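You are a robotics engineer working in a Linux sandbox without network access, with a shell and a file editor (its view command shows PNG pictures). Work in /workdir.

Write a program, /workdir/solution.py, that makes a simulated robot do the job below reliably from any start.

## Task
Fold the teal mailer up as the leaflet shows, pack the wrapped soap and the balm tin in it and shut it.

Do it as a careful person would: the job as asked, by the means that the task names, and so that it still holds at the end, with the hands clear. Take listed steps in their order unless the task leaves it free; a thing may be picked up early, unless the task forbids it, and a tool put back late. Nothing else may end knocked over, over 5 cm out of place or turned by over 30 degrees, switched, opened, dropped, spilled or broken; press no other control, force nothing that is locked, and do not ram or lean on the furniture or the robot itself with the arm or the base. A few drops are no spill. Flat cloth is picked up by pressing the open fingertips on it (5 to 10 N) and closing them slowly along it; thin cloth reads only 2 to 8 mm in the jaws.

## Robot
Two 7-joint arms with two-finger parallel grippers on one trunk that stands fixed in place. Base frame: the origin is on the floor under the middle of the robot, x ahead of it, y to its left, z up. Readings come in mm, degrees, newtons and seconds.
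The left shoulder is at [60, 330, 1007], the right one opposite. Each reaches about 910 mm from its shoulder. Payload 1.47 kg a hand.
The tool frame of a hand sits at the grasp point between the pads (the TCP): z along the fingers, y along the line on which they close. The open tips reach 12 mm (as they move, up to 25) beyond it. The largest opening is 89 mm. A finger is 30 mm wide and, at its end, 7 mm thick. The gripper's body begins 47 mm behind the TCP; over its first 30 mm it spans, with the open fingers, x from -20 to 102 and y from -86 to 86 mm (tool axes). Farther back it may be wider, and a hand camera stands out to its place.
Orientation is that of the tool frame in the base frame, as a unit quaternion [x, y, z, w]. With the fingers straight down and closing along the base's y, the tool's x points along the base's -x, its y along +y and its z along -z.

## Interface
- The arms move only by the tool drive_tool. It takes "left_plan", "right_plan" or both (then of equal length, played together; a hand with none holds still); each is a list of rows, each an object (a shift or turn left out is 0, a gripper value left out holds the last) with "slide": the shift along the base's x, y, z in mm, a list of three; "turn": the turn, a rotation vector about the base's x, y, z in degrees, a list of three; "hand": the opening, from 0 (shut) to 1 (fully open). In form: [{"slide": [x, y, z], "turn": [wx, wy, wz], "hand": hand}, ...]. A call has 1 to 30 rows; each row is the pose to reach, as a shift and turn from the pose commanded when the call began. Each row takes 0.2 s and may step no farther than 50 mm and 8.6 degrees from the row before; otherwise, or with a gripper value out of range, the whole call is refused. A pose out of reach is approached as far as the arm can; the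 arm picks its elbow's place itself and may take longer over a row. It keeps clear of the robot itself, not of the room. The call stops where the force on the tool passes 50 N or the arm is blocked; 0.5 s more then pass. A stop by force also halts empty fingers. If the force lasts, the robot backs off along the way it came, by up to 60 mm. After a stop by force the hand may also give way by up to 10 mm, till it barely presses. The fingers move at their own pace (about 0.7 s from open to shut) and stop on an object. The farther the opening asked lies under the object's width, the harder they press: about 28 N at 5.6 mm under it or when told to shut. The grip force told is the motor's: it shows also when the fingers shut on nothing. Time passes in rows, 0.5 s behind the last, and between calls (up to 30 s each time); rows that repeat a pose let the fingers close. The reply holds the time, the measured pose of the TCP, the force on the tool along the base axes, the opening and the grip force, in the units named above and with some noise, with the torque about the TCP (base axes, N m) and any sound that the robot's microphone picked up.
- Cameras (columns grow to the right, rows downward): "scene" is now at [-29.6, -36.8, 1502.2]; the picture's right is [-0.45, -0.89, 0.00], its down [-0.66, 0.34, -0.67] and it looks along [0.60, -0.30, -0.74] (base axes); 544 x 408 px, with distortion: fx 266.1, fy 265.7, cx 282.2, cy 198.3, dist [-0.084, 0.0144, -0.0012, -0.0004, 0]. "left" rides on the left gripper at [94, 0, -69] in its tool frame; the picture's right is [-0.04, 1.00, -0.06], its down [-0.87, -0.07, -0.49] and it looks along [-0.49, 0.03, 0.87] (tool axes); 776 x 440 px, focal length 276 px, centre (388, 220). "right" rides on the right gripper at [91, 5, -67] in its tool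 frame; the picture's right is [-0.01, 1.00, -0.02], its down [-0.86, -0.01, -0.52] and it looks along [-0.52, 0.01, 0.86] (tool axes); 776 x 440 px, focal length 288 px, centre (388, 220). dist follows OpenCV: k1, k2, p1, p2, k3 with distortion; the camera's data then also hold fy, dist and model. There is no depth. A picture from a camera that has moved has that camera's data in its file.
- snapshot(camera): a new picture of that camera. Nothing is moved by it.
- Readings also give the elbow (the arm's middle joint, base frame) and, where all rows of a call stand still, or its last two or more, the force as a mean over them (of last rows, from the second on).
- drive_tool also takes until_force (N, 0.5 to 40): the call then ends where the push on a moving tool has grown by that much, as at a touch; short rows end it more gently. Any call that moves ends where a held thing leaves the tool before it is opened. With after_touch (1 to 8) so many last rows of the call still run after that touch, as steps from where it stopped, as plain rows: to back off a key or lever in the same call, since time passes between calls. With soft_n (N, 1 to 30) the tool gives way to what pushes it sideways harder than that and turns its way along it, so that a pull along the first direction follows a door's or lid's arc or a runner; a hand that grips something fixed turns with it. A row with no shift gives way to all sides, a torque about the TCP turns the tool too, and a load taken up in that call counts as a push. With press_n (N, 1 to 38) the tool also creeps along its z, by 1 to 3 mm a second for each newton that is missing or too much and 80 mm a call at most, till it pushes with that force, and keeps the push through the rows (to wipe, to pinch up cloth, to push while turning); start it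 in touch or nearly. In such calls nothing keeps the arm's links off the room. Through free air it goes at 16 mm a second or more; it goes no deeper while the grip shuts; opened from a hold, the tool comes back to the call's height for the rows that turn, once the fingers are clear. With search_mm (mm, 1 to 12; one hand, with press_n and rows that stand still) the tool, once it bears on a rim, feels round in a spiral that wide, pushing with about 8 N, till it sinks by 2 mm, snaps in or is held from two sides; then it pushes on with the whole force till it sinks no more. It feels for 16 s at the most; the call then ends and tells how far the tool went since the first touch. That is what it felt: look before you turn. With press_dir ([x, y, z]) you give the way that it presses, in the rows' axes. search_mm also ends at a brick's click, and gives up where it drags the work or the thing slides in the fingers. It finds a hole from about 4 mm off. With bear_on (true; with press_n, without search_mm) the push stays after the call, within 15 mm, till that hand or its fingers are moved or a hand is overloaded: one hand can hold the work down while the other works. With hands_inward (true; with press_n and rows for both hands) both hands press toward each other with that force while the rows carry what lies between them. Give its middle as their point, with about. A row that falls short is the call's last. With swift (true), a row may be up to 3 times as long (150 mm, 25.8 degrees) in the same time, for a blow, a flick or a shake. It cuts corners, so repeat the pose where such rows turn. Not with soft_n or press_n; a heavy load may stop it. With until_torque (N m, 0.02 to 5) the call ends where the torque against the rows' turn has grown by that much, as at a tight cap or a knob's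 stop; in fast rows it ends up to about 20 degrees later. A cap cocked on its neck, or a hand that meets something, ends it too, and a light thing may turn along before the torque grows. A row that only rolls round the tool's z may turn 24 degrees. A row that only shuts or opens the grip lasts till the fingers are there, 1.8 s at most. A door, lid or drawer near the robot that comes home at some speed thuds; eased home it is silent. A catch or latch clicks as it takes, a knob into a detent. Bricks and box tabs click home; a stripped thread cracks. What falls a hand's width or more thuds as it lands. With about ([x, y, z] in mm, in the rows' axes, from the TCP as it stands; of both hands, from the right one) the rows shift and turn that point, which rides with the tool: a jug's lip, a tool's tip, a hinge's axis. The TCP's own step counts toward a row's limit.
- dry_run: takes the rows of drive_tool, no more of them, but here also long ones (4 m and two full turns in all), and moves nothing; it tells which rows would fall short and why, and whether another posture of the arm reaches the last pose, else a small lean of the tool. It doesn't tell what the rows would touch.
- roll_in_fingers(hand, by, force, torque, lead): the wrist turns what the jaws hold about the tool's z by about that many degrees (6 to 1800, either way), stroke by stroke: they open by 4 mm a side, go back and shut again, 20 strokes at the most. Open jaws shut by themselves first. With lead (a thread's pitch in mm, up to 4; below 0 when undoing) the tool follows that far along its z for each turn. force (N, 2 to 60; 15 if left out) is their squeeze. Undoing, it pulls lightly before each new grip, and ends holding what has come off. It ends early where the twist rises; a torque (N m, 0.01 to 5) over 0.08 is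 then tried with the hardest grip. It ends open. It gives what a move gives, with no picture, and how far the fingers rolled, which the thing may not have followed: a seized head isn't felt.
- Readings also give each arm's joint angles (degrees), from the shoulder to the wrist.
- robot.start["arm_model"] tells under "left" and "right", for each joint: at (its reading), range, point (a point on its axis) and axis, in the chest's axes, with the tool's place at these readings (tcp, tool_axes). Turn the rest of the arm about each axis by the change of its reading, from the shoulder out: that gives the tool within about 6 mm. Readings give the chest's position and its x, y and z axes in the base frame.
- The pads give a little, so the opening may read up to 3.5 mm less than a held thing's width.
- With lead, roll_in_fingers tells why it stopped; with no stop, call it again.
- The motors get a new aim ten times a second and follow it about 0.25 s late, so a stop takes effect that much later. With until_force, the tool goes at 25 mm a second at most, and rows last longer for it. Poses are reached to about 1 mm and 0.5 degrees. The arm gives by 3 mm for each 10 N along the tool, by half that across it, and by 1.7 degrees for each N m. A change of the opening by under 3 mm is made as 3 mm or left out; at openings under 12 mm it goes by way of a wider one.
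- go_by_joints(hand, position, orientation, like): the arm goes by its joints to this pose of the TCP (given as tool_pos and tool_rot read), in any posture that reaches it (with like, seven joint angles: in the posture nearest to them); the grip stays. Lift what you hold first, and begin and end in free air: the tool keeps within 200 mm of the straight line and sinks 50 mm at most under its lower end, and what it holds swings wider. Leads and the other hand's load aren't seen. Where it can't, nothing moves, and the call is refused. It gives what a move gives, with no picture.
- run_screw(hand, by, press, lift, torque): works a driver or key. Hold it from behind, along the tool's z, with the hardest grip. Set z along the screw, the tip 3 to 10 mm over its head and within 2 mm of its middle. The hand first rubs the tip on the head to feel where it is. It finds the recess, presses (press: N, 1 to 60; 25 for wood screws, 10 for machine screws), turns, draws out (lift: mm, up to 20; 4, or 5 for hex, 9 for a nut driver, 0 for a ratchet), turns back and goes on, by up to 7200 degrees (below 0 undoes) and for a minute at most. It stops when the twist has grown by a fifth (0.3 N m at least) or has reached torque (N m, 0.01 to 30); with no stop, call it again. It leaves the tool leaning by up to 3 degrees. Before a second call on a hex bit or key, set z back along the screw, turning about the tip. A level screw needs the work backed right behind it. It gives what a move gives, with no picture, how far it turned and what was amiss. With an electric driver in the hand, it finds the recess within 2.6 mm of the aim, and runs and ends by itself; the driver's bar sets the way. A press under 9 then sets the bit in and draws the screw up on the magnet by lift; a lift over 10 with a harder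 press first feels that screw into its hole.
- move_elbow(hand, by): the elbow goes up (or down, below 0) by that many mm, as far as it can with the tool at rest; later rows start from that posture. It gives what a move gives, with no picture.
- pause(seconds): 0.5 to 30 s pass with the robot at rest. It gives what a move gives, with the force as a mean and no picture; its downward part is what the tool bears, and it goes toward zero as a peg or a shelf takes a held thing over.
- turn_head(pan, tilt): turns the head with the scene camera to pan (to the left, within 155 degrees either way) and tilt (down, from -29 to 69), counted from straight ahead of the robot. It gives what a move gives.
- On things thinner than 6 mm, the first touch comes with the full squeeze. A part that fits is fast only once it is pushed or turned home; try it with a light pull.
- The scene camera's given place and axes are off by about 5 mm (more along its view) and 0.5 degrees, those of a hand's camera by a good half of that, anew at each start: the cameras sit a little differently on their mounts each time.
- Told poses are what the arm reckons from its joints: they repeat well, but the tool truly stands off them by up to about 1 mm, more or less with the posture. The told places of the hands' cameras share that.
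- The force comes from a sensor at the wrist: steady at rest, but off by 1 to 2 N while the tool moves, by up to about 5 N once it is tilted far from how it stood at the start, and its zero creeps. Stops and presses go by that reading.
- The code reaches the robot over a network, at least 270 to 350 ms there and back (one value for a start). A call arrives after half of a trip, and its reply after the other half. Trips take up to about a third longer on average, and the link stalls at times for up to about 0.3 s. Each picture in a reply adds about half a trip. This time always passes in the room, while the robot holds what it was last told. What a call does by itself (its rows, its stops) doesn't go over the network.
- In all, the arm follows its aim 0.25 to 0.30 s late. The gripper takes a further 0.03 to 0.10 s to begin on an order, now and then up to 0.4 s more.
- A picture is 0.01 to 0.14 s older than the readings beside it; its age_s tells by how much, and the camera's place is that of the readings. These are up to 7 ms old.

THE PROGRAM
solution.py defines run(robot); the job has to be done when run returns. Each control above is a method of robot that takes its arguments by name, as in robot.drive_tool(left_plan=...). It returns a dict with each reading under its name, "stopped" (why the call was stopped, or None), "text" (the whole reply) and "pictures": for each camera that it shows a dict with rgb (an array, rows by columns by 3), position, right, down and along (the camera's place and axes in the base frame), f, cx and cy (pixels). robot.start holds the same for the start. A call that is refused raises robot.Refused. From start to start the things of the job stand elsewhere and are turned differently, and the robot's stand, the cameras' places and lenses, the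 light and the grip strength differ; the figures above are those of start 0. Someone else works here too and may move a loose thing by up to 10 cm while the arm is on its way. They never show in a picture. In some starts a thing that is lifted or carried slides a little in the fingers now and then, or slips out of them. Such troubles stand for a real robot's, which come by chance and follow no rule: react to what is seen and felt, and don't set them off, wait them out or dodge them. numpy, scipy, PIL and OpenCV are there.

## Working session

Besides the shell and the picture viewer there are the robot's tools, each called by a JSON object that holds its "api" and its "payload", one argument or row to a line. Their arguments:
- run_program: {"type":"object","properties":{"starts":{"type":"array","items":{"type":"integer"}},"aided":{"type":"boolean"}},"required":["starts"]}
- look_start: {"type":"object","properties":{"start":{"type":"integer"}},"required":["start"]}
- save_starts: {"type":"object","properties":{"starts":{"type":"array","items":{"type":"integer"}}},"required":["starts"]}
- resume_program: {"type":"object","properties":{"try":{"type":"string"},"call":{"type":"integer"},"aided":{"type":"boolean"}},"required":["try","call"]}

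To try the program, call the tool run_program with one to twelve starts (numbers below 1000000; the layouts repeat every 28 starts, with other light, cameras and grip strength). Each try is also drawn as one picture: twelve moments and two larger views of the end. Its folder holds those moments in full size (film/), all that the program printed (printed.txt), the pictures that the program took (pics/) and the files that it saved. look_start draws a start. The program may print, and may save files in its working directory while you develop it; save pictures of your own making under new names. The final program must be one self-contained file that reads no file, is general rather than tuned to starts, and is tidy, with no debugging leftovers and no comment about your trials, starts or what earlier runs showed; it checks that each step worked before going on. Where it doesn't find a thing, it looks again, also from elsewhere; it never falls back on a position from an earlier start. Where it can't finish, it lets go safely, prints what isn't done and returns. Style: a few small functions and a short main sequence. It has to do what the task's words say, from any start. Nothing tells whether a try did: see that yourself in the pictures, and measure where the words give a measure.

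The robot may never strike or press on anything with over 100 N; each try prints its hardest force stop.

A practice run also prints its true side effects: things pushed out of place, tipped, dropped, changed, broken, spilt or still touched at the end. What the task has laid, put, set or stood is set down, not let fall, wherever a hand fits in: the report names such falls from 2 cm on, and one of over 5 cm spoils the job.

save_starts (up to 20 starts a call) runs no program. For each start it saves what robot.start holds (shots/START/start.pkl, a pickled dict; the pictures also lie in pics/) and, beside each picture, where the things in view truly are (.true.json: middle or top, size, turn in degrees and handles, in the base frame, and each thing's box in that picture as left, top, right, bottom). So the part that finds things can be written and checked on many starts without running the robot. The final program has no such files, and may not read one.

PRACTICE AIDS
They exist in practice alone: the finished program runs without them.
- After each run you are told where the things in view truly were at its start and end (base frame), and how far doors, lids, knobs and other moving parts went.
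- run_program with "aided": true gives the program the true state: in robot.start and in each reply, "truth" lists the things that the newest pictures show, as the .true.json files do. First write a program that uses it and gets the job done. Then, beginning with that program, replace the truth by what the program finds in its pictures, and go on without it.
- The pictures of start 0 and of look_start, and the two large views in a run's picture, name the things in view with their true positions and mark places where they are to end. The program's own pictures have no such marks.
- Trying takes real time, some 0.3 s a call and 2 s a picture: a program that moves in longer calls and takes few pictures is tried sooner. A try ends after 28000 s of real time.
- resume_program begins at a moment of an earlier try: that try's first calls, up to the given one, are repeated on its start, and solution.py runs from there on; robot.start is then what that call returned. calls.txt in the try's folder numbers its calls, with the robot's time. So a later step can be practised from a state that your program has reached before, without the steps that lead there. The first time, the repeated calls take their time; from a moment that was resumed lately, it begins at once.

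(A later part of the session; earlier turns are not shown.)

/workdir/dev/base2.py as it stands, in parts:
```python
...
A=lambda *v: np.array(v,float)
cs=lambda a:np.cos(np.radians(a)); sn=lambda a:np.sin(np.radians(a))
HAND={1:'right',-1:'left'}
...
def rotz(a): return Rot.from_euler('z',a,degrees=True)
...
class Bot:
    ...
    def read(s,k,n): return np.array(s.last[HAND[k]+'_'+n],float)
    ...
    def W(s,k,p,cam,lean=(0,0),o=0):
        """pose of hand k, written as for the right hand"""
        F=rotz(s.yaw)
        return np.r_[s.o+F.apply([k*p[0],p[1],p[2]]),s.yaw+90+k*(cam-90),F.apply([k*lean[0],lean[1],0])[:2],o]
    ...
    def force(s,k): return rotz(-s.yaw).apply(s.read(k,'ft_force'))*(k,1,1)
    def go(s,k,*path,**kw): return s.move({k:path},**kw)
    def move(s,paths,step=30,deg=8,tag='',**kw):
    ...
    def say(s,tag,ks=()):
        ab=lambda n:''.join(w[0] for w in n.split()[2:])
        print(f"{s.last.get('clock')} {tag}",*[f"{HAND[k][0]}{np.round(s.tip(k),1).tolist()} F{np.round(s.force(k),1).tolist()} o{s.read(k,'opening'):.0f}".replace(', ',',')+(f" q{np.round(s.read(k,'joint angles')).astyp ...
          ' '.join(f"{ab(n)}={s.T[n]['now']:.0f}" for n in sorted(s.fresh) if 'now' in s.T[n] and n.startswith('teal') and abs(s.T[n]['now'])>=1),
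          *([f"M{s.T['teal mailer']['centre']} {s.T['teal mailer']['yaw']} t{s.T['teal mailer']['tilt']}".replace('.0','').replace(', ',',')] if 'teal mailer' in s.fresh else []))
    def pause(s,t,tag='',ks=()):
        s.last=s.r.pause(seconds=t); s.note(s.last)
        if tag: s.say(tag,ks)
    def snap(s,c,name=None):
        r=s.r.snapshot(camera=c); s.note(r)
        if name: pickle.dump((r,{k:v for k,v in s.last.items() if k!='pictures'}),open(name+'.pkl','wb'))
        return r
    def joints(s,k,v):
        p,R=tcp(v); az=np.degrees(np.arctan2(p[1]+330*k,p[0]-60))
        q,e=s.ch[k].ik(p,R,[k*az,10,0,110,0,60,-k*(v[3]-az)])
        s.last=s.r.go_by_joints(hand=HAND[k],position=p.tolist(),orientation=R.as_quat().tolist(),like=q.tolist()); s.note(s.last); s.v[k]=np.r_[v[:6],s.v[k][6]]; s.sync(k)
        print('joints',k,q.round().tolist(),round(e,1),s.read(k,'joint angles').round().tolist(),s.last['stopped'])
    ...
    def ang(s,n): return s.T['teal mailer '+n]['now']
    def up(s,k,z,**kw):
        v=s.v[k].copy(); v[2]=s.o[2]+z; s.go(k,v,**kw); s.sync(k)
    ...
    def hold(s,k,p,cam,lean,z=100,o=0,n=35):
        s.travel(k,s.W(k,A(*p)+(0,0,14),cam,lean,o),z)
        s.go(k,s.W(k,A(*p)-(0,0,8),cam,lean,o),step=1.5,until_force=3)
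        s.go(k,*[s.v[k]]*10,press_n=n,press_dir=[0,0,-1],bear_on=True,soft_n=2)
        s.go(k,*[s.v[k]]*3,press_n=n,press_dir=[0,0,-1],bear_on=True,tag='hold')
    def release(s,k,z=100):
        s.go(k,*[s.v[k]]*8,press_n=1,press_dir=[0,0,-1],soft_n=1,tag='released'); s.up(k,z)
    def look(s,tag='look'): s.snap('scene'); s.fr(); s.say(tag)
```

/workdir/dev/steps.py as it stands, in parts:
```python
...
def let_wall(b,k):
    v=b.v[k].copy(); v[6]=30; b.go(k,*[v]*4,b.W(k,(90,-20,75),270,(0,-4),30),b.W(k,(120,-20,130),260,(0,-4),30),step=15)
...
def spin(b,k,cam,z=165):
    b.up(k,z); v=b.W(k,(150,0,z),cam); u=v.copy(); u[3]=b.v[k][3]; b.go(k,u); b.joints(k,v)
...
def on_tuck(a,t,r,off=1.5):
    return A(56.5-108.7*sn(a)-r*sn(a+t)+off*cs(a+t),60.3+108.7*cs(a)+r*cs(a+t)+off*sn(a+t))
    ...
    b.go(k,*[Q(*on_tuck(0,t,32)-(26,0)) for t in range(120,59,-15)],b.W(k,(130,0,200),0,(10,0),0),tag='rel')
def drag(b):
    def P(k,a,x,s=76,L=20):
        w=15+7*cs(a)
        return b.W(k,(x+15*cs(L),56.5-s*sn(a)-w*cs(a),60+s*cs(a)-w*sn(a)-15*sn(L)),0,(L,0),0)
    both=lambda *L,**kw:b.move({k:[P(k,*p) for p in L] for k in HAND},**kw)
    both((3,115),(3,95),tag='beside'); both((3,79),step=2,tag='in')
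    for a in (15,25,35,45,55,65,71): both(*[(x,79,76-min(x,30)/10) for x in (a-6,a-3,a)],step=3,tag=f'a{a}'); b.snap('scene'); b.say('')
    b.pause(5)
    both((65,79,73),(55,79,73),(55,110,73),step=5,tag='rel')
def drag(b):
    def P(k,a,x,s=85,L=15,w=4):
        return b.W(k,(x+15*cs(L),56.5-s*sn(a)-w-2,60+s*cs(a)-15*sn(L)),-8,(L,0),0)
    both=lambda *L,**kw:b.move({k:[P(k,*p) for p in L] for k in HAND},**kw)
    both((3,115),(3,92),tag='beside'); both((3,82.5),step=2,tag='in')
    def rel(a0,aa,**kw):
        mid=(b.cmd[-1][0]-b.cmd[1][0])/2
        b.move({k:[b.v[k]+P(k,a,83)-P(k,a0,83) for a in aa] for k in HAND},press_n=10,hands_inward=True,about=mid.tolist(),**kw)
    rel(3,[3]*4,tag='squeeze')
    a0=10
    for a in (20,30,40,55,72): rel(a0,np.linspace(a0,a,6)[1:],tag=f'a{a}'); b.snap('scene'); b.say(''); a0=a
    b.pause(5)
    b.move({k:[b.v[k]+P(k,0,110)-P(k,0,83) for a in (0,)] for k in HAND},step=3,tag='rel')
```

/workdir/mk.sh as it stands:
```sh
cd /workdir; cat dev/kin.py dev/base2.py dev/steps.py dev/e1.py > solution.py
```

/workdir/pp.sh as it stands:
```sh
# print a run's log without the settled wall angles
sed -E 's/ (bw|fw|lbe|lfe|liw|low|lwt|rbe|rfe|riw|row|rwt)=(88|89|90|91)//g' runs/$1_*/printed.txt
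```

{"api": "resume_program", "payload": {
  "try": "055_start16",
  "call": 334,
  "aided": true
}}

```text
start 16: the program ran to its end; ended at 742 s after 17 calls; force stops 0; side effects: none; picture: runs/056_start16/film.png
truly, at the start (base frame, mm): teal mailer middle [493.0, -183.0, 734.0], turned -96.0 degrees; wrapped soap middle [441.0, -495.0, 742.0], turned 11.0 degrees; teal mailer inside top [497.0, -184.0, 736.0], turned -96.0 degrees; balm tin middle [528.0, -449.0, 742.0], turned -9.0 degrees; teal mailer left front ear middle [422.0, -60.0, 734.0], turned to -0.0 degrees (shut 90.0, open 0.0); teal mailer left outer wall middle [507.0, -61.0, 734.0], turned to -0.0 degrees (shut 90.0, open 0.0); teal mailer left wall top middle [510.0, -28.0, 734.0], turned to 0.0 degrees (shut 90.0, open 0.0); teal mailer left inner wall middle [514.0, 4.0, 734.0], turned to 0.0 degrees (shut 90.0, open 0.0); teal mailer front wall middle [408.0, -174.0, 734.0], turned to 0.0 degrees (shut 90.0, open 0.0); teal mailer left back ear middle [590.0, -78.0, 734.0], turned to 0.0 degrees (shut 90.0, open 0.0); teal mailer back wall middle [579.0, -193.0, 734.0], turned to -0.0 degrees (shut 90.0, open 0.0); scrap tin middle [518.0, 116.0, 746.0], turned -140.0 degrees; teal mailer right inner wall middle [473.0, -370.0, 734.0], turned to 0.0 degrees (shut 90.0, open 0.0); teal mailer right front ear middle [396.0, -288.0, 734.0], turned to -0.0 degrees (shut 90.0, open 0.0); teal mailer left lid wing middle [675.0, -99.0, 734.0], turned to 0.0 degrees (shut 90.0, open 0.0); teal mailer right outer wall middle [480.0, -305.0, 734.0], turned to -0.0 degrees (shut 90.0, open 0.0)
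truly, at the end (base frame, mm): teal mailer middle [517.0, -195.0, 734.0], turned -114.0 degrees; wrapped soap middle [441.0, -495.0, 742.0], turned 11.0 degrees; teal mailer inside top [521.0, -197.0, 736.0], turned -114.0 degrees; balm tin middle [528.0, -449.0, 742.0], turned -9.0 degrees; teal mailer left lid wing middle [564.0, -122.0, 835.0], turned to 79.5 degrees (shut 90.0, open 0.0); teal mailer right lid wing middle [494.0, -279.0, 835.0], turned to 79.2 degrees (shut 90.0, open 0.0); teal mailer left wall top middle [554.0, -113.0, 793.0], turned to 91.3 degrees (shut 90.0, open 0.0); teal mailer right wall top middle [480.0, -278.0, 793.0], turned to 89.4 degrees (shut 90.0, open 0.0); teal mailer left outer wall middle [556.0, -110.0, 764.0], turned to 89.5 degrees (shut 90.0, open 0.0); teal mailer left front ear middle [526.0, -100.0, 762.0], turned to 89.5 degrees (shut 90.0, open 0.0); teal mailer left inner wall middle [553.0, -117.0, 764.0], turned to 88.0 degrees (shut 90.0, open 0.0); teal mailer right outer wall middle [479.0, -281.0, 764.0], turned to 89.5 degrees (shut 90.0, open 0.0); teal mailer right inner wall middle [482.0, -274.0, 764.0], turned to 90.0 degrees (shut 90.0, open 0.0); teal mailer lid middle [547.0, -209.0, 843.0], turned to 23.4 degrees (shut 90.0, open 0.0); teal mailer tuck flap middle [516.0, -195.0, 917.0], turned to 0.7 degrees (shut 90.0, open 0.0); teal mailer front wall middle [466.0, -172.0, 764.0], turned to 90.0 degrees (shut 90.0, open 0.0)
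truly, parts that move: teal mailer left front ear turns from 90 (shut) to 0 (open) degrees: -0 at the start, -0 to 89.5 on the way, 89.5 at the end; teal mailer left outer wall turns from 90 (shut) to 0 (open) degrees: -0 at the start, -0 to 89.5 on the way, 89.5 at the end; teal mailer left wall top turns from 90 (shut) to 0 (open) degrees: 0 at the start, 0 to 91.3 on the way, 91.3 at the end; teal mailer left inner wall turns from 90 (shut) to 0 (open) degrees: 0 at the start, 0 to 88 on the way, 88 at the end; teal mailer front wall turns from 90 (shut) to 0 (open) degrees: 0 at the start, 0 to 90 on the way, 90 at the end; teal mailer left back ear turns from 90 (shut) to 0 (open) degrees: 0 at the start, 0 to 89.5 on the way, 89.5 at the end; teal mailer back wall turns from 90 (shut) to 0 (open) degrees: -0 at the start, -0 to 91.2 on the way, 91.2 at the end; teal mailer right inner wall turns from 90 (shut) to 0 (open) degrees: 0 at the start, 0 to 90 on the way, 90 at the end
715.5 look lbe=90 lfe=90 liw=88 llw=79 low=90 lwt=91 l=4 riw=90 rlw=72 row=90 rwt=89 M[514,-194,734] -116 t0
717.9 beside r[106.6,45.9,141.2] F[0.8,-0.1,-0.3] o0 l[106.8,45.6,140.9] F[-0.1,0.4,0.7] o0 lbe=90 lfe=90 liw=88 llw=79 low=90 lwt=91 l=4 riw=90 rlw=72 row=90 rwt=89 M[514,-194,734] -116 t0
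719.8 in r[97.7,46.4,141.2] F[3.9,0.5,0.4] o0 l[99.0,46.1,140.6] F[2.9,0.6,0.4] o0 lbe=90 lfe=90 liw=88 llw=82 low=90 lwt=91 l=4 riw=90 rlw=87 row=90 rwt=89 M[514,-194,734] -115 t0
721.4 squeeze r[95.9,47.7,141.1] F[9.3,0.8,0.7] o0 l[99.1,46.4,140.8] F[8.3,0.1,1.0] o0 lbe=90 lfe=90 liw=88 llw=92 low=90 lwt=91 l=4 riw=90 rlw=99 row=90 rwt=89 M[515,-194,734] -115 t0
723.2 a20 r[95.3,34.1,138.5] F[10.1,1.2,2.5] o0 l[99.5,33.0,138.6] F[8.9,0.2,2.0] o0 lbe=90 lfe=90 liw=88 llw=96 low=90 lwt=91 l=12 riw=90 rlw=102 row=90 rwt=89 M[514,-193,734] -115 t0
723.2  lbe=90 lfe=90 liw=88 llw=96 low=90 lwt=91 l=12 riw=90 rlw=102 row=90 rwt=89 M[514,-193,734] -115 t0
725.5 a30 r[95.4,21.4,133.0] F[11.8,1.4,3.6] o0 l[99.3,20.5,133.6] F[9.3,-0.2,3.9] o0 lbe=90 lfe=90 liw=88 llw=97 low=90 lwt=91 l=20 riw=90 rlw=103 row=90 rwt=89 M[514,-193,734] -115 t0
725.5  lbe=90 lfe=90 liw=88 llw=97 low=90 lwt=91 l=21 riw=90 rlw=104 row=90 rwt=89 M[514,-193,734] -115 t0
727.8 a40 r[94.9,8.2,123.8] F[12.5,0.1,3.9] o0 l[99.2,7.7,124.7] F[9.7,-1.2,4.1] o0 lbe=90 lfe=90 liw=88 llw=100 low=90 lwt=91 l=30 riw=90 rlw=105 row=90 rwt=89 M[515,-192,734] -115 t0
727.8  lbe=90 lfe=90 liw=88 llw=100 low=90 lwt=91 l=30 riw=90 rlw=105 row=90 rwt=89 M[515,-192,734] -115 t0
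730.0 a55 r[94.1,-7.7,106.8] F[10.3,0.5,1.8] o0 l[99.2,-7.6,107.5] F[9.1,-0.4,3.1] o0 lbe=90 lfe=90 liw=88 llw=104 low=90 lwt=91 l=46 riw=90 rlw=107 row=90 rwt=89 M[516,-192,734] -115 t0
730.0  lbe=90 lfe=90 liw=88 llw=104 low=90 lwt=91 l=46 riw=90 rlw=107 row=90 rwt=89 M[516,-192,734] -115 t0
732.3 a72 r[86.8,-20.5,84.1] F[1.7,0.2,0.3] o0 l[86.6,-20.5,84.1] F[0.9,0.5,1.5] o0 lbe=90 lfe=90 liw=88 llw=103 low=90 lwt=91 l=29 riw=90 rlw=102 row=90 rwt=89 M[516,-195,734] -115 t0
732.3  lbe=90 lfe=90 liw=88 llw=103 low=90 lwt=91 l=29 riw=90 rlw=102 row=90 rwt=89 M[516,-195,734] -115 t0
741.4 rel r[113.5,-20.2,83.2] F[0.5,0.1,0.0] o0 l[113.4,-20.3,82.6] F[-0.0,0.4,0.4] o0 lbe=90 lfe=90 liw=88 llw=80 low=90 lwt=91 l=23 riw=90 rlw=79 row=90 rwt=89 M[517,-195,734] -114 t0
741.4 look lbe=90 lfe=90 liw=88 llw=80 low=90 lwt=91 l=23 riw=90 rlw=79 row=90 rwt=89 M[517,-195,734] -114 t0
```

```bash
cd /workdir && python3 - <<'E'
s=open('dev/steps.py').read()
i=s.index('def drag(b):'); s=s[:i]
s+='''def drag(b):
    def P(k,a,x,s=85,L=4,w=4):
        return b.W(k,(x+15*cs(L),56.5-s*sn(a)-w-2,60+s*cs(a)-15*sn(L)),-8,(L,0),0)
    both=lambda *L,**kw:b.move({k:[P(k,*p) for p in L] for k in HAND},**kw)
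    both((4,115),(4,92),tag='beside'); both((4,82.5),step=2,tag='in')
    def rel(a0,aa,**kw):
        mid=(b.cmd[-1][0]-b.cmd[1][0])/2
        b.move({k:[b.v[k]+P(k,a,83)-P(k,a0,83) for a in aa] for k in HAND},press_n=10,hands_inward=True,about=mid.tolist(),**kw)
    rel(3,[3]*4,tag='squeeze')
    a0=7
    for a in (20,35,55,74): rel(a0,np.linspace(a0,a,6)[1:],tag=f'a{a}'); a0=a
    b.pause(5); b.snap('scene'); b.say('held',[1,-1])
    b.move({k:[b.v[k]+P(k,0,110)-P(k,0,83) for a in (0,)] for k in HAND},step=3,tag='rel')
def hold_top(b,k):
    b.hold(k,(101,25,62),0,(0,0),z=80,n=20)
def tuck(b,k):
    Q=lambda y,z:b.W(k,(0,y,z),0,(10,0),0)
    b.go(k,b.W(k,(130,-20,215),0,(10,0),0),Q(*on_tuck(30,0,50)))
    for a in range(40,91,10):
        b.go(k,*[Q(*on_tuck(x,0,50)) for x in (a-8,a-6,a-4,a-2,a)],tag=f'a{a}')
        if b.force(k)[2]>8: return
'''
open('dev/steps.py','w').write(s)
E
cat > dev/e1.py <<'E'
def run(robot):
    b=Bot(robot); b.look()
    drag(b); b.look()
    if b.ang('lid')>30: hold_top(b,-1); b.look(); tuck(b,1); b.look()
E
sh mk.sh
```

```text
(no output)
```

{"api": "resume_program", "payload": {
  "try": "055_start16",
  "call": 334,
  "aided": true
}}

```text
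start 16: the program ran to its end; ended at 762 s after 25 calls; force stops 0; side effects: gift box flap is still touched; gift box left roll is still touched; picture: runs/057_start16/film.png
truly, at the start (base frame, mm): teal mailer middle [493.0, -183.0, 734.0], turned -96.0 degrees; wrapped soap middle [441.0, -495.0, 742.0], turned 11.0 degrees; teal mailer inside top [497.0, -184.0, 736.0], turned -96.0 degrees; balm tin middle [528.0, -449.0, 742.0], turned -9.0 degrees; teal mailer left front ear middle [422.0, -60.0, 734.0], turned to -0.0 degrees (shut 90.0, open 0.0); teal mailer left outer wall middle [507.0, -61.0, 734.0], turned to -0.0 degrees (shut 90.0, open 0.0); teal mailer left wall top middle [510.0, -28.0, 734.0], turned to 0.0 degrees (shut 90.0, open 0.0); teal mailer left inner wall middle [514.0, 4.0, 734.0], turned to 0.0 degrees (shut 90.0, open 0.0); teal mailer front wall middle [408.0, -174.0, 734.0], turned to 0.0 degrees (shut 90.0, open 0.0); teal mailer left back ear middle [590.0, -78.0, 734.0], turned to 0.0 degrees (shut 90.0, open 0.0); teal mailer back wall middle [579.0, -193.0, 734.0], turned to -0.0 degrees (shut 90.0, open 0.0); scrap tin middle [518.0, 116.0, 746.0], turned -140.0 degrees; teal mailer right inner wall middle [473.0, -370.0, 734.0], turned to 0.0 degrees (shut 90.0, open 0.0); teal mailer right front ear middle [396.0, -288.0, 734.0], turned to -0.0 degrees (shut 90.0, open 0.0); teal mailer left lid wing middle [675.0, -99.0, 734.0], turned to 0.0 degrees (shut 90.0, open 0.0); teal mailer right outer wall middle [480.0, -305.0, 734.0], turned to -0.0 degrees (shut 90.0, open 0.0)
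truly, at the end (base frame, mm): teal mailer middle [537.0, -207.0, 734.0], turned -117.0 degrees; wrapped soap middle [441.0, -495.0, 742.0], turned 11.0 degrees; teal mailer inside top [540.0, -208.0, 736.0], turned -117.0 degrees; balm tin middle [528.0, -449.0, 742.0], turned -9.0 degrees; teal mailer left wall top middle [577.0, -127.0, 793.0], turned to 91.3 degrees (shut 90.0, open 0.0); teal mailer tuck flap middle [465.0, -170.0, 793.0], turned to 4.7 degrees (shut 90.0, open 0.0); teal mailer left lid wing middle [573.0, -133.0, 772.0], turned to 89.0 degrees (shut 90.0, open 0.0); teal mailer left outer wall middle [579.0, -123.0, 764.0], turned to 90.3 degrees (shut 90.0, open 0.0); teal mailer left inner wall middle [576.0, -130.0, 764.0], turned to 88.0 degrees (shut 90.0, open 0.0); teal mailer left front ear middle [549.0, -112.0, 762.0], turned to 89.8 degrees (shut 90.0, open 0.0); teal mailer front wall middle [486.0, -181.0, 764.0], turned to 90.0 degrees (shut 90.0, open 0.0); teal mailer lid middle [537.0, -207.0, 794.0], turned to 87.8 degrees (shut 90.0, open 0.0); teal mailer back wall middle [586.0, -232.0, 764.0], turned to 91.3 degrees (shut 90.0, open 0.0); teal mailer right front ear middle [468.0, -273.0, 762.0], turned to 89.5 degrees (shut 90.0, open 0.0); teal mailer right wall top middle [496.0, -287.0, 793.0], turned to 89.3 degrees (shut 90.0, open 0.0); teal mailer right lid wing middle [499.0, -280.0, 772.0], turned to 88.9 degrees (shut 90.0, open 0.0)
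truly, parts that move: teal mailer left front ear turns from 90 (shut) to 0 (open) degrees: -0 at the start, -0 to 89.8 on the way, 89.8 at the end; teal mailer left outer wall turns from 90 (shut) to 0 (open) degrees: -0 at the start, -0 to 90.3 on the way, 90.3 at the end; teal mailer left wall top turns from 90 (shut) to 0 (open) degrees: 0 at the start, 0 to 91.3 on the way, 91.3 at the end; teal mailer left inner wall turns from 90 (shut) to 0 (open) degrees: 0 at the start, 0 to 88 on the way, 88 at the end; teal mailer front wall turns from 90 (shut) to 0 (open) degrees: 0 at the start, 0 to 90 on the way, 90 at the end; teal mailer left back ear turns from 90 (shut) to 0 (open) degrees: 0 at the start, 0 to 89.8 on the way, 89.8 at the end; teal mailer back wall turns from 90 (shut) to 0 (open) degrees: -0 at the start, -0 to 91.3 on the way, 91.3 at the end; teal mailer right inner wall turns from 90 (shut) to 0 (open) degrees: 0 at the start, 0 to 90 on the way, 90 at the end
15 t0
723.1 a20 r[96.2,28.2,140.3] F[12.0,0.7,3.2] o0 l[99.2,27.5,140.0] F[9.8,0.5,2.1] o0 lbe=90 lfe=90 liw=88 llw=100 low=90 lwt=91 l=14 riw=90 rlw=102 row=90 rwt=89 M[514,-193,734] -115 t0
725.0 a35 r[96.1,7.9,129.9] F[10.9,0.5,2.1] o0 l[99.3,7.6,130.6] F[9.1,0.0,3.9] o0 lbe=90 lfe=90 liw=88 llw=100 low=90 lwt=91 l=28 riw=90 rlw=102 row=90 rwt=89 M[514,-193,734] -115 t0
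726.8 a55 r[95.1,-14.5,108.5] F[9.8,0.1,1.4] o0 l[98.9,-13.4,109.0] F[9.2,0.2,2.9] o0 lbe=90 lfe=90 liw=88 llw=100 low=90 lwt=91 l=45 riw=90 rlw=102 row=90 rwt=89 M[515,-192,734] -115 t0
728.6 a74 r[94.8,-26.9,82.4] F[10.6,0.5,0.7] o0 l[99.1,-25.6,83.2] F[9.6,1.1,1.6] o0 lbe=90 lfe=90 liw=88 llw=100 low=90 lwt=91 l=62 riw=90 rlw=102 row=90 rwt=89 M[520,-194,734] -115 t0
734.4 held r[94.7,-27.1,82.2] F[10.3,0.5,0.6] o0 l[99.1,-25.8,83.0] F[9.6,0.9,1.5] o0 lbe=90 lfe=90 liw=88 llw=100 low=90 lwt=91 l=63 riw=90 rlw=102 row=90 rwt=89 M[520,-194,734] -115 t0
737.7 rel r[118.1,-26.7,83.2] F[1.0,0.2,0.0] o0 l[117.9,-27.4,82.7] F[-0.4,0.3,0.6] o0 lbe=90 lfe=90 liw=88 llw=87 low=90 lwt=91 l=38 riw=90 rlw=87 row=90 rwt=89 M[518,-195,734] -115 t0
737.7 look lbe=90 lfe=90 liw=88 llw=87 low=90 lwt=91 l=38 riw=90 rlw=87 row=90 rwt=89 M[518,-195,734] -115 t0
747.6 hold l[96.3,26.8,61.3] F[-0.2,-1.9,19.4] o0 lbe=90 lfe=90 liw=88 llw=90 low=90 lwt=91 l=49 riw=90 rlw=88 row=90 rwt=89 M[537,-207,734] -117 t0
747.6 look lbe=90 lfe=90 liw=88 llw=90 low=90 lwt=91 l=49 riw=90 rlw=88 row=90 rwt=89 M[537,-207,734] -117 t0
752.7 a40 r[-3.1,-44.8,183.3] F[0.5,-0.1,0.0] o0 bw=91 fw=90 lbe=90 lfe=90 liw=88 llw=90 low=90 lwt=91 l=49 rlw=88 rwt=89 M[537,-207,734] -117 t0
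754.6 a50 r[-3.6,-64.6,164.2] F[0.8,0.9,0.2] o0 bw=91 fw=90 lbe=90 lfe=90 liw=88 llw=90 low=90 lwt=91 l=50 rlw=88 rwt=89 tf=2 M[537,-207,734] -117 t0
756.4 a60 r[-3.7,-80.4,141.6] F[0.9,1.0,0.3] o0 bw=91 fw=90 lbe=90 lfe=90 liw=88 llw=89 low=90 lwt=91 l=59 rlw=88 rwt=89 tf=3 M[537,-207,734] -117 t0
758.2 a70 r[-4.2,-92.1,116.8] F[0.3,-0.1,0.9] o0 bw=91 fw=90 lbe=90 lfe=90 liw=88 llw=89 low=90 lwt=91 l=68 rlw=88 rwt=89 tf=3 M[537,-207,734] -117 t0
760.0 a80 r[-3.7,-99.8,89.4] F[0.7,0.5,0.7] o0 bw=91 fw=90 lbe=90 lfe=90 liw=88 llw=89 low=90 lwt=91 l=79 rlw=89 rwt=89 tf=3 M[537,-207,734] -117 t0
761.9 a90 r[-3.4,-102.4,62.8] F[0.0,0.6,1.7] o0 bw=91 fw=90 lbe=90 lfe=90 liw=88 llw=89 low=90 lwt=91 l=88 rlw=89 rwt=89 tf=5 M[537,-207,734] -117 t0
761.9 look bw=91 fw=90 lbe=90 lfe=90 liw=88 llw=89 low=90 lwt=91 l=88 rlw=89 rwt=89 tf=5 M[537,-207,734] -117 t0
```

```bash
cd /workdir
cat >> dev/steps.py <<'E'
def tuck_in(b,k):
    def Q(a,t,r=35):
        y,z=on_tuck(a,t,r); l=np.interp(a+t,(95,150),(0,15))
        return b.W(k,(0,y-7*cs(l),z-7*sn(l)),0,(3,-l),0)
    b.go(k,Q(84,0,43),Q(84,0),step=3)
    for a,t in ((88,0),(87,20),(85,45),(82,62),(76,72),(65,82),(56,90),(55,115),(62,112),(68,106)):
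        b.go(k,Q(a,t),step=3,tag=f'{a} {t}')
        if np.linalg.norm(b.force(k))>20: return
    b.go(k,b.W(k,(0,-75,72),0,(3,-15),0),b.W(k,(0,-75,125),0,(3,0),0),tag='off')
    for a in (65,75,82,88): y,z=on_tuck(a,0,-12); b.go(k,b.W(k,(0,y+7,z),0,(3,0),0),step=5,tag=f'lid {a}')
    b.go(k,*[b.v[k]]*10,press_n=10,press_dir=[0,0,-1],tag='home'); b.pause(3)
    b.up(k,120); b.snap('scene'); b.say('up')
E
cat > dev/e1.py <<'E'
def run(robot):
    b=Bot(robot); b.look()
    tuck_in(b,1); b.release(-1); b.pause(10); b.look(); b.snap('left'); b.snap('right')
E
sh mk.sh
```

```text
(no output)
```

{"api": "resume_program", "payload": {
  "try": "057_start16",
  "call": 359,
  "aided": true
}}

```text
start 16: the program ran to its end; ended at 818 s after 27 calls; force stops 0; side effects: gift box lid is still touched; picture: runs/058_start16/film.png
truly, at the start (base frame, mm): teal mailer middle [493.0, -183.0, 734.0], turned -96.0 degrees; wrapped soap middle [441.0, -495.0, 742.0], turned 11.0 degrees; teal mailer inside top [497.0, -184.0, 736.0], turned -96.0 degrees; balm tin middle [528.0, -449.0, 742.0], turned -9.0 degrees; teal mailer left front ear middle [422.0, -60.0, 734.0], turned to -0.0 degrees (shut 90.0, open 0.0); teal mailer left outer wall middle [507.0, -61.0, 734.0], turned to -0.0 degrees (shut 90.0, open 0.0); teal mailer left wall top middle [510.0, -28.0, 734.0], turned to 0.0 degrees (shut 90.0, open 0.0); teal mailer left inner wall middle [514.0, 4.0, 734.0], turned to 0.0 degrees (shut 90.0, open 0.0); teal mailer front wall middle [408.0, -174.0, 734.0], turned to 0.0 degrees (shut 90.0, open 0.0); teal mailer left back ear middle [590.0, -78.0, 734.0], turned to 0.0 degrees (shut 90.0, open 0.0); teal mailer back wall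 middle [579.0, -193.0, 734.0], turned to -0.0 degrees (shut 90.0, open 0.0); scrap tin middle [518.0, 116.0, 746.0], turned -140.0 degrees; teal mailer right inner wall middle [473.0, -370.0, 734.0], turned to 0.0 degrees (shut 90.0, open 0.0); teal mailer right front ear middle [396.0, -288.0, 734.0], turned to -0.0 degrees (shut 90.0, open 0.0); teal mailer left lid wing middle [675.0, -99.0, 734.0], turned to 0.0 degrees (shut 90.0, open 0.0); teal mailer right outer wall middle [480.0, -305.0, 734.0], turned to -0.0 degrees (shut 90.0, open 0.0)
truly, at the end (base frame, mm): teal mailer middle [538.0, -206.0, 734.0], turned -115.0 degrees; wrapped soap middle [441.0, -495.0, 742.0], turned 11.0 degrees; balm tin middle [528.0, -449.0, 742.0], turned -9.0 degrees; teal mailer tuck flap middle [477.0, -177.0, 851.0], turned to 15.3 degrees (shut 90.0, open 0.0); teal mailer left lid wing middle [569.0, -129.0, 800.0], turned to 88.2 degrees (shut 90.0, open 0.0); teal mailer lid middle [544.0, -208.0, 819.0], turned to 60.8 degrees (shut 90.0, open 0.0); teal mailer left wall top middle [576.0, -124.0, 793.0], turned to 93.9 degrees (shut 90.0, open 0.0); teal mailer left outer wall middle [577.0, -121.0, 764.0], turned to 89.6 degrees (shut 90.0, open 0.0); teal mailer left inner wall middle [574.0, -127.0, 764.0], turned to 85.4 degrees (shut 90.0, open 0.0); teal mailer front wall middle [487.0, -182.0, 764.0], turned to 90.6 degrees (shut 90.0, open 0.0); teal mailer right lid wing middle [499.0, -279.0, 800.0], turned to 88.2 degrees (shut 90.0, open 0.0); teal mailer right wall top middle [500.0, -287.0, 793.0], turned to 89.3 degrees (shut 90.0, open 0.0); teal mailer back wall middle [588.0, -229.0, 764.0], turned to 91.2 degrees (shut 90.0, open 0.0); teal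 mailer right inner wall middle [501.0, -284.0, 764.0], turned to 90.0 degrees (shut 90.0, open 0.0); teal mailer right outer wall middle [498.0, -290.0, 764.0], turned to 89.5 degrees (shut 90.0, open 0.0); scrap tin middle [523.0, 131.0, 746.0], turned -135.0 degrees
truly, parts that move: teal mailer left front ear turns from 90 (shut) to 0 (open) degrees: -0 at the start, -0 to 89.8 on the way, 89.5 at the end; teal mailer left outer wall turns from 90 (shut) to 0 (open) degrees: -0 at the start, -0 to 90.3 on the way, 89.6 at the end; teal mailer left wall top turns from 90 (shut) to 0 (open) degrees: 0 at the start, 0 to 95.1 on the way, 93.9 at the end; teal mailer left inner wall turns from 90 (shut) to 0 (open) degrees: 0 at the start, 0 to 88 on the way, 85.4 at the end; teal mailer front wall turns from 90 (shut) to 0 (open) degrees: 0 at the start, 0 to 91.3 on the way, 90.6 at the end; teal mailer left back ear turns from 90 (shut) to 0 (open) degrees: 0 at the start, 0 to 89.8 on the way, 89.5 at the end; teal mailer back wall turns from 90 (shut) to 0 (open) degrees: -0 at the start, -0 to 91.3 on the way, 91.2 at the end; teal mailer right inner wall turns from 90 (shut) to 0 (open) degrees: 0 at the start, 0 to 90 on the way, 90 at the end
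3] F[1.6,-4.8,5.4] o0 bw=91 fw=91 lbe=90 lfe=90 liw=88 llw=89 low=90 lwt=91 l=88 rlw=89 rwt=89 tf=28 M[537,-207,734] -117 t0
772.6 82 62 r[-0.2,-83.8,45.1] F[2.6,-7.0,4.0] o0 bw=91 fw=91 lbe=90 lfe=90 liw=88 llw=89 low=90 lwt=91 l=87 rlw=89 rwt=89 tf=36 M[539,-208,734] -116 t0
774.2 76 72 r[-1.0,-77.0,55.3] F[0.5,-2.1,1.6] o0 bw=91 fw=91 lbe=90 lfe=90 liw=88 llw=89 low=90 lwt=91 l=88 rlw=89 rwt=89 tf=22 M[540,-208,734] -115 t0
776.6 65 82 r[-1.0,-69.3,75.3] F[1.0,0.2,0.4] o0 bw=91 fw=91 lbe=90 lfe=90 liw=88 llw=89 low=90 lwt=91 l=81 rlw=89 rwt=89 tf=17 M[540,-208,734] -115 t0
778.7 56 90 r[-0.4,-61.1,91.1] F[0.9,-0.1,0.2] o0 bw=91 fw=91 lbe=90 lfe=90 liw=88 llw=89 low=90 lwt=91 l=74 rlw=89 rwt=89 tf=16 M[540,-208,734] -115 t0
780.7 55 115 r[-1.4,-46.8,86.3] F[0.9,0.2,0.8] o0 bw=91 fw=91 lbe=90 lfe=90 liw=88 llw=89 low=90 lwt=91 l=77 rlw=89 rwt=89 tf=16 M[540,-208,734] -115 t0
782.7 62 112 r[-1.5,-51.2,74.6] F[0.6,0.5,0.6] o0 fw=91 lbe=90 lfe=90 liw=88 llw=89 low=90 lwt=91 l=83 riw=90 rlw=89 rwt=89 tf=16 M[540,-208,734] -115 t0
784.3 68 106 r[-0.6,-56.7,63.7] F[1.1,0.1,0.6] o0 fw=91 lbe=90 lfe=90 liw=88 llw=89 low=90 lwt=91 l=87 riw=90 rlw=89 rwt=89 tf=16 M[540,-208,734] -115 t0
785.9 off r[-1.2,-75.1,124.9] F[1.2,0.1,0.4] o0 bw=91 fw=91 lbe=90 lfe=90 liw=88 llw=88 low=90 lwt=91 l=61 rlw=88 rwt=89 tf=15 M[540,-208,734] -115 t0
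789.1 lid 65 r[-1.2,-22.8,101.8] F[0.9,-0.1,0.3] o0 bw=91 fw=91 lbe=90 lfe=90 liw=88 llw=89 low=90 lwt=91 l=64 rlw=88 rwt=89 tf=15 M[540,-208,734] -115 t0
790.8 lid 75 r[-2.9,-26.2,93.4] F[2.0,1.7,10.3] o0 bw=91 fw=91 lbe=90 lfe=90 liw=88 llw=88 low=90 lwt=92 l=70 rlw=88 rwt=89 tf=15 M[540,-208,734] -115 t0
792.3 lid 82 r[-5.5,-24.6,91.1] F[5.1,0.6,23.4] o0 bw=91 fw=91 lbe=90 lfe=90 liw=86 llw=88 low=90 lwt=95 l=72 rlw=88 rwt=89 tf=15 M[540,-208,735] -115 t0
793.7 lid 88 r[-9.3,-22.4,89.2] F[5.8,-2.2,35.3] o0 bw=91 fw=91 lbe=90 lfe=90 liw=85 llw=88 low=90 lwt=95 l=75 rlw=89 rwt=89 tf=15 M[540,-207,739] -115 t3
796.5 home r[-3.5,-28.0,92.7] F[2.1,3.9,10.9] o0 bw=91 fw=91 lbe=90 lfe=90 liw=85 llw=88 low=90 lwt=95 l=71 rlw=88 rwt=89 tf=15 M[540,-208,734] -115 t0
801.5 up bw=91 fw=91 lbe=90 lfe=90 liw=85 llw=88 low=90 lwt=95 l=62 rlw=88 rwt=89 tf=15 M[540,-208,734] -115 t0
804.4 released l[100.9,-2.2,61.6] F[-0.4,0.6,1.3] o0 bw=91 fw=91 lbe=90 lfe=90 liw=85 llw=88 low=90 lwt=94 l=61 rlw=88 rwt=89 tf=15 M[538,-206,734] -115 t0
816.4 look bw=91 fw=91 lbe=90 lfe=90 liw=85 llw=88 low=90 lwt=94 l=61 rlw=88 rwt=89 tf=15 M[538,-206,734] -115 t0
```

```bash
cd /workdir && sh pp.sh 058
```

```text
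762.2 look llw=89 l=88 rlw=89 tf=5 M[537,-207,734] -117 t0
767.9 88 0 r[-1.0,-93.7,66.6] F[0.1,1.1,0.7] o0 llw=89 l=86 rlw=89 tf=3 M[537,-207,734] -117 t0
769.5 87 20 r[-0.8,-92.6,57.8] F[1.9,-0.4,5.2] o0 llw=89 l=88 rlw=89 tf=11 M[537,-207,734] -117 t0
771.1 85 45 r[-1.2,-88.6,48.3] F[1.6,-4.8,5.4] o0 llw=89 l=88 rlw=89 tf=28 M[537,-207,734] -117 t0
772.6 82 62 r[-0.2,-83.8,45.1] F[2.6,-7.0,4.0] o0 llw=89 l=87 rlw=89 tf=36 M[539,-208,734] -116 t0
774.2 76 72 r[-1.0,-77.0,55.3] F[0.5,-2.1,1.6] o0 llw=89 l=88 rlw=89 tf=22 M[540,-208,734] -115 t0
776.6 65 82 r[-1.0,-69.3,75.3] F[1.0,0.2,0.4] o0 llw=89 l=81 rlw=89 tf=17 M[540,-208,734] -115 t0
778.7 56 90 r[-0.4,-61.1,91.1] F[0.9,-0.1,0.2] o0 llw=89 l=74 rlw=89 tf=16 M[540,-208,734] -115 t0
780.7 55 115 r[-1.4,-46.8,86.3] F[0.9,0.2,0.8] o0 llw=89 l=77 rlw=89 tf=16 M[540,-208,734] -115 t0
782.7 62 112 r[-1.5,-51.2,74.6] F[0.6,0.5,0.6] o0 llw=89 l=83 rlw=89 tf=16 M[540,-208,734] -115 t0
784.3 68 106 r[-0.6,-56.7,63.7] F[1.1,0.1,0.6] o0 llw=89 l=87 rlw=89 tf=16 M[540,-208,734] -115 t0
785.9 off r[-1.2,-75.1,124.9] F[1.2,0.1,0.4] o0 llw=88 l=61 rlw=88 tf=15 M[540,-208,734] -115 t0
789.1 lid 65 r[-1.2,-22.8,101.8] F[0.9,-0.1,0.3] o0 llw=89 l=64 rlw=88 tf=15 M[540,-208,734] -115 t0
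790.8 lid 75 r[-2.9,-26.2,93.4] F[2.0,1.7,10.3] o0 llw=88 lwt=92 l=70 rlw=88 tf=15 M[540,-208,734] -115 t0
792.3 lid 82 r[-5.5,-24.6,91.1] F[5.1,0.6,23.4] o0 liw=86 llw=88 lwt=95 l=72 rlw=88 tf=15 M[540,-208,735] -115 t0
793.7 lid 88 r[-9.3,-22.4,89.2] F[5.8,-2.2,35.3] o0 liw=85 llw=88 lwt=95 l=75 rlw=89 tf=15 M[540,-207,739] -115 t3
796.5 home r[-3.5,-28.0,92.7] F[2.1,3.9,10.9] o0 liw=85 llw=88 lwt=95 l=71 rlw=88 tf=15 M[540,-208,734] -115 t0
801.5 up liw=85 llw=88 lwt=95 l=62 rlw=88 tf=15 M[540,-208,734] -115 t0
804.4 released l[100.9,-2.2,61.6] F[-0.4,0.6,1.3] o0 liw=85 llw=88 lwt=94 l=61 rlw=88 tf=15 M[538,-206,734] -115 t0
816.4 look liw=85 llw=88 lwt=94 l=61 rlw=88 tf=15 M[538,-206,734] -115 t0
```

```bash
cd /workdir
cat >> dev/steps.py <<'E'
def from_rot(tip,R,o,near):
    up=-R.apply([0,0,1]); h=np.hypot(*up[:2]); lean=up[:2]/max(h,1e-9)*np.degrees(np.arctan2(h,up[2]))
    x=(Rot.from_rotvec([lean[1],-lean[0],0],degrees=True)*R).apply([1,0,0])
    return np.r_[tip,near+(np.degrees(np.arctan2(x[1],x[0]))-near+180)%360-180,lean,o]
def pack(b,name,cam,e):
    t=b.T[name]; w=min(t['size'][:2]); c=A(*t['centre'][:2],b.o[2])
    G=lambda z,o:np.r_[c+(0,0,z),cam,9*cs(cam),9*sn(cam),o]
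    b.joints(1,G(150,0)); b.go(1,G(60,w+18),G(40,w+18),G(8,w+18),step=12); b.go(1,*[G(8,w-4)]*4,tag='grip')
    b.go(1,G(150,w-4),step=20)
    Q=lambda x,z,l,o=w-4,y=4:b.W(1,(e*x,y,z),270,(-e*l,-9),o)
    b.joints(1,Q(e*170,150,0,y=-20))
    x=66-w/2; z=11+w/2*sn(12)
    b.go(1,Q(x-14,100,12,y=-10),Q(x-12,70,12,y=0),tag='over'); b.go(1,Q(x,z+5,12),step=8,tag='in')
    b.go(1,Q(x,z-4,12),step=1,until_force=3,tag='down')
    v=b.v[1].copy(); v[6]=w+5; b.go(1,v,v,v,tag='open'); b.go(1,Q(x-14,80,12,w+5,0),Q(x-14,100,12,w+5,-10),Q(e*170,150,0,w+5,-20),step=15,tag='out')
def wings(b,a=4):
    o,yaw=b.o.copy(),b.yaw
    def P(k,be,turn=0,op=0,s=70,w=33):
        b.yaw=yaw+turn; b.o=o+rotz(yaw).apply([0,40,0])-rotz(b.yaw).apply([0,40,0])
        return b.W(k,(82+w*cs(be),56.5-s*sn(a)-w*sn(be)*cs(a),60+s*cs(a)-w*sn(be)*sn(a)),-be,(0,-a),op)
    b.move({k:[P(k,0,0,34,w=80),P(k,0,0,34)] for k in HAND},step=15,tag='at')
    b.move({k:[P(k,0)]*4 for k in HAND},tag='pinch')
    prev=A(0,0,0)
    for st in ((132,0,22),(80,0,0),(80,132,-22),(80,80,0)):
        L=[prev+(A(*st)-prev)*f for f in np.linspace(0,1,int(abs(A(*st)-prev).max()/5)+2)[1:]]; prev=A(*st)
        b.move({1:[P(1,r,t) for r,l,t in L],-1:[P(-1,l,t) for r,l,t in L]},tag='turn')
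        if st[2]: b.pause(5); b.snap('scene'); b.say('')
    b.move({k:[P(k,80,0,24)]*3+[P(k,80,0,24,115),P(k,80,0,24,115)+np.r_[rotz(yaw).apply([k*60,0,0]),0,0,0,0]] for k in HAND},step=15,tag='off')
E
cat > dev/e1.py <<'E'
def run(robot):
    b=Bot(robot); b.look(); b.v[1][6]=0
    let_wall(b,1); b.look(); b.snap('right'); b.verbose=True; b.say('',[1,-1])
    b.go(1,b.W(1,(170,-20,150),270))
    b.T.setdefault('wrapped soap',dict(centre=[441,-495,742],size=[81,52,19],yaw=11))
    pack(b,'wrapped soap',11,-1); b.look()
    pack(b,'balm tin',90,1); b.look(); b.snap('right')
    for k in HAND: spin(b,k,0,140)
    b.look(); wings(b); b.look()
E
sh mk.sh
```

```text
(no output)
```

{"api": "resume_program", "payload": {
  "try": "048_start16",
  "call": 269,
  "aided": true
}}

```text
start 16: the program ran to its end; ended at 600 s after 12 calls; force stops 1, the hardest at 51 N; side effects: gift soap is still touched; picture: runs/059_start16/film.png
truly, at the start (base frame, mm): teal mailer middle [493.0, -183.0, 734.0], turned -96.0 degrees; wrapped soap middle [441.0, -495.0, 742.0], turned 11.0 degrees; teal mailer inside top [497.0, -184.0, 736.0], turned -96.0 degrees; balm tin middle [528.0, -449.0, 742.0], turned -9.0 degrees; teal mailer left front ear middle [422.0, -60.0, 734.0], turned to -0.0 degrees (shut 90.0, open 0.0); teal mailer left outer wall middle [507.0, -61.0, 734.0], turned to -0.0 degrees (shut 90.0, open 0.0); teal mailer left wall top middle [510.0, -28.0, 734.0], turned to 0.0 degrees (shut 90.0, open 0.0); teal mailer left inner wall middle [514.0, 4.0, 734.0], turned to 0.0 degrees (shut 90.0, open 0.0); teal mailer front wall middle [408.0, -174.0, 734.0], turned to 0.0 degrees (shut 90.0, open 0.0); teal mailer left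 back ear middle [590.0, -78.0, 734.0], turned to 0.0 degrees (shut 90.0, open 0.0); teal mailer back wall middle [579.0, -193.0, 734.0], turned to -0.0 degrees (shut 90.0, open 0.0); scrap tin middle [518.0, 116.0, 746.0], turned -140.0 degrees; teal mailer right inner wall middle [473.0, -370.0, 734.0], turned to 0.0 degrees (shut 90.0, open 0.0); teal mailer right front ear middle [396.0, -288.0, 734.0], turned to -0.0 degrees (shut 90.0, open 0.0); teal mailer left lid wing middle [675.0, -99.0, 734.0], turned to 0.0 degrees (shut 90.0, open 0.0); teal mailer right outer wall middle [480.0, -305.0, 734.0], turned to -0.0 degrees (shut 90.0, open 0.0)
truly, at the end (base frame, mm): teal mailer middle [481.0, -188.0, 734.0], turned -113.0 degrees; wrapped soap middle [493.0, -168.0, 812.0], turned 159.0 degrees; teal mailer inside top [485.0, -190.0, 736.0], turned -113.0 degrees; balm tin middle [528.0, -449.0, 742.0], turned -9.0 degrees; teal mailer left wall top middle [517.0, -105.0, 793.0], turned to 92.5 degrees (shut 90.0, open 0.0); teal mailer left outer wall middle [518.0, -102.0, 764.0], turned to 89.5 degrees (shut 90.0, open 0.0); teal mailer left inner wall middle [515.0, -109.0, 764.0], turned to 86.8 degrees (shut 90.0, open 0.0); teal mailer lid middle [532.0, -210.0, 848.0], turned to 3.2 degrees (shut 90.0, open 0.0); teal mailer left front ear middle [488.0, -93.0, 763.0], turned to 89.5 degrees (shut 90.0, open 0.0); teal mailer left lid wing middle [573.0, -115.0, 849.0], turned to -0.7 degrees (shut 90.0, open 0.0); teal mailer front wall middle [429.0, -166.0, 764.0], turned to 89.7 degrees (shut 90.0, open 0.0); teal mailer back wall middle [534.0, -211.0, 764.0], turned to 89.1 degrees (shut 90.0, open 0.0); teal mailer tuck flap middle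 [529.0, -209.0, 929.0], turned to 0.5 degrees (shut 90.0, open 0.0); teal mailer right wall top middle [446.0, -271.0, 793.0], turned to 89.4 degrees (shut 90.0, open 0.0); teal mailer right inner wall middle [447.0, -268.0, 764.0], turned to 89.9 degrees (shut 90.0, open 0.0); teal mailer right outer wall middle [445.0, -274.0, 764.0], turned to 89.5 degrees (shut 90.0, open 0.0)
truly, parts that move: teal mailer left front ear turns from 90 (shut) to 0 (open) degrees: -0 at the start, -0 to 89.5 on the way, 89.5 at the end; teal mailer left outer wall turns from 90 (shut) to 0 (open) degrees: -0 at the start, -0 to 89.5 on the way, 89.5 at the end; teal mailer left wall top turns from 90 (shut) to 0 (open) degrees: 0 at the start, 0 to 92.5 on the way, 92.5 at the end; teal mailer left inner wall turns from 90 (shut) to 0 (open) degrees: 0 at the start, 0 to 86.8 on the way, 86.8 at the end; teal mailer front wall turns from 90 (shut) to 0 (open) degrees: 0 at the start, 0 to 89.7 on the way, 89.7 at the end; teal mailer left back ear turns from 90 (shut) to 0 (open) degrees: 0 at the start, 0 to 89.5 on the way, 89.5 at the end; teal mailer back wall turns from 90 (shut) to 0 (open) degrees: -0 at the start, -0 to 89.1 on the way, 89.1 at the end; teal mailer right inner wall turns from 90 (shut) to 0 (open) degrees: 0 at the start, 0 to 89.9 on the way, 89.9 at the end
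574.4 look lbe=90 lfe=90 liw=87 low=90 lwt=92 l=2 rbe=90 rfe=90 riw=90 row=90 rwt=91 M[479,-188,735] -112 t0
578.9 look bw=89 fw=90 lbe=90 lfe=90 liw=87 low=90 lwt=92 l=2 rfe=90 row=90 rwt=89 M[480,-188,734] -112 t0
578.9  r[121.4,-21.4,129.1] F[0.1,0.0,-1.2] o30 q[9,-18,-2,150,-4,44,-138] l[84.9,-0.1,69.6] F[0.1,0.3,0.2] o0 q[42,39,3,85,-3,56,-156] bw=89 fw=90 lfe=90 liw=87 low=90 lwt=92 l=2 rfe=90 row=90 rwt=89 M[480,-188,734] -112 t0
joints 1 [-21.0, 0.0, -0.0, 126.0, -5.0, 62.0, -29.0] 0.0 [-13.0, 0.0, -8.0, 126.0, -5.0, 62.0, -29.0] None
589.6 grip r[298.2,79.1,7.6] F[0.4,-0.2,-0.9] o51 q[-14,17,-8,133,-4,38,-29] bw=89 fw=90 lfe=90 liw=87 low=90 lwt=92 l=2 rfe=90 riw=90 rwt=89 M[481,-188,734] -113 t0
joints 1 [3.0, -28.0, -3.0, 157.0, -7.0, 44.0, -153.0] 0.0 [3.0, -28.0, -3.0, 157.0, -7.0, 44.0, -152.0] None
598.1 over r[-21.8,3.9,84.1] F[32.2,-13.2,25.0] o51 q[14,1,7,148,16,12,-153] bw=89 fw=90 lfe=90 liw=87 low=90 lwt=92 l=3 riw=90 row=90 rwt=89 M[482,-188,734] -113 t0
   ! stopped in row 3 (right hand): the force on the tool passed its limit at 51 N (the readings are from after the stop) (hand on the other arm); the commanded pose is now the measured one
599.5 EXIT r[-22.9,4.8,75.7] F[1.5,0.6,-1.8] o51 q[14,2,7,148,18,9,-154] bw=89 fw=90 lfe=90 liw=87 low=90 lwt=92 l=3 riw=90 row=90 rwt=89 M[481,-188,734] -113 t0
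```

```bash
cd /workdir && sh pp.sh 059 | head -24
```

```text
574.4 look liw=87 lwt=92 l=2 M[479,-188,735] -112 t0
578.9 look liw=87 lwt=92 l=2 M[480,-188,734] -112 t0
578.9  r[121.4,-21.4,129.1] F[0.1,0.0,-1.2] o30 q[9,-18,-2,150,-4,44,-138] l[84.9,-0.1,69.6] F[0.1,0.3,0.2] o0 q[42,39,3,85,-3,56,-156] liw=87 lwt=92 l=2 M[480,-188,734] -112 t0
joints 1 [-21.0, 0.0, -0.0, 126.0, -5.0, 62.0, -29.0] 0.0 [-13.0, 0.0, -8.0, 126.0, -5.0, 62.0, -29.0] None
589.6 grip r[298.2,79.1,7.6] F[0.4,-0.2,-0.9] o51 q[-14,17,-8,133,-4,38,-29] liw=87 lwt=92 l=2 M[481,-188,734] -113 t0
joints 1 [3.0, -28.0, -3.0, 157.0, -7.0, 44.0, -153.0] 0.0 [3.0, -28.0, -3.0, 157.0, -7.0, 44.0, -152.0] None
598.1 over r[-21.8,3.9,84.1] F[32.2,-13.2,25.0] o51 q[14,1,7,148,16,12,-153] liw=87 lwt=92 l=3 M[482,-188,734] -113 t0
   ! stopped in row 3 (right hand): the force on the tool passed its limit at 51 N (the readings are from after the stop) (hand on the other arm); the commanded pose is now the measured one
599.5 EXIT r[-22.9,4.8,75.7] F[1.5,0.6,-1.8] o51 q[14,2,7,148,18,9,-154] liw=87 lwt=92 l=3 M[481,-188,734] -113 t0
```

```bash
cd /workdir && python3 - <<'E'
s=open('dev/steps.py').read()
s=s.replace("x=66-w/2; z=11+w/2*sn(12)","L=11+4*e; x=64.5+3.5*e-w/2; z=11+w/2*sn(L)")
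i=s.index('def pack'); j=s.index('def wings')
s=s[:i]+s[i:j].replace(",12,",",L,").replace(",12)",",L)")+s[j:]
open('dev/steps.py','w').write(s)
s=open('dev/e1.py').read()
s=s.replace("    b.go(1,b.W(1,(170,-20,150),270))","    b.go(1,b.W(1,(170,-20,150),270)); b.go(-1,b.W(-1,(100,-15,90),270,(0,-4)),b.W(-1,(230,-20,130),270))")
open('dev/e1.py','w').write(s)
E
sh mk.sh
```

```text
(no output)
```

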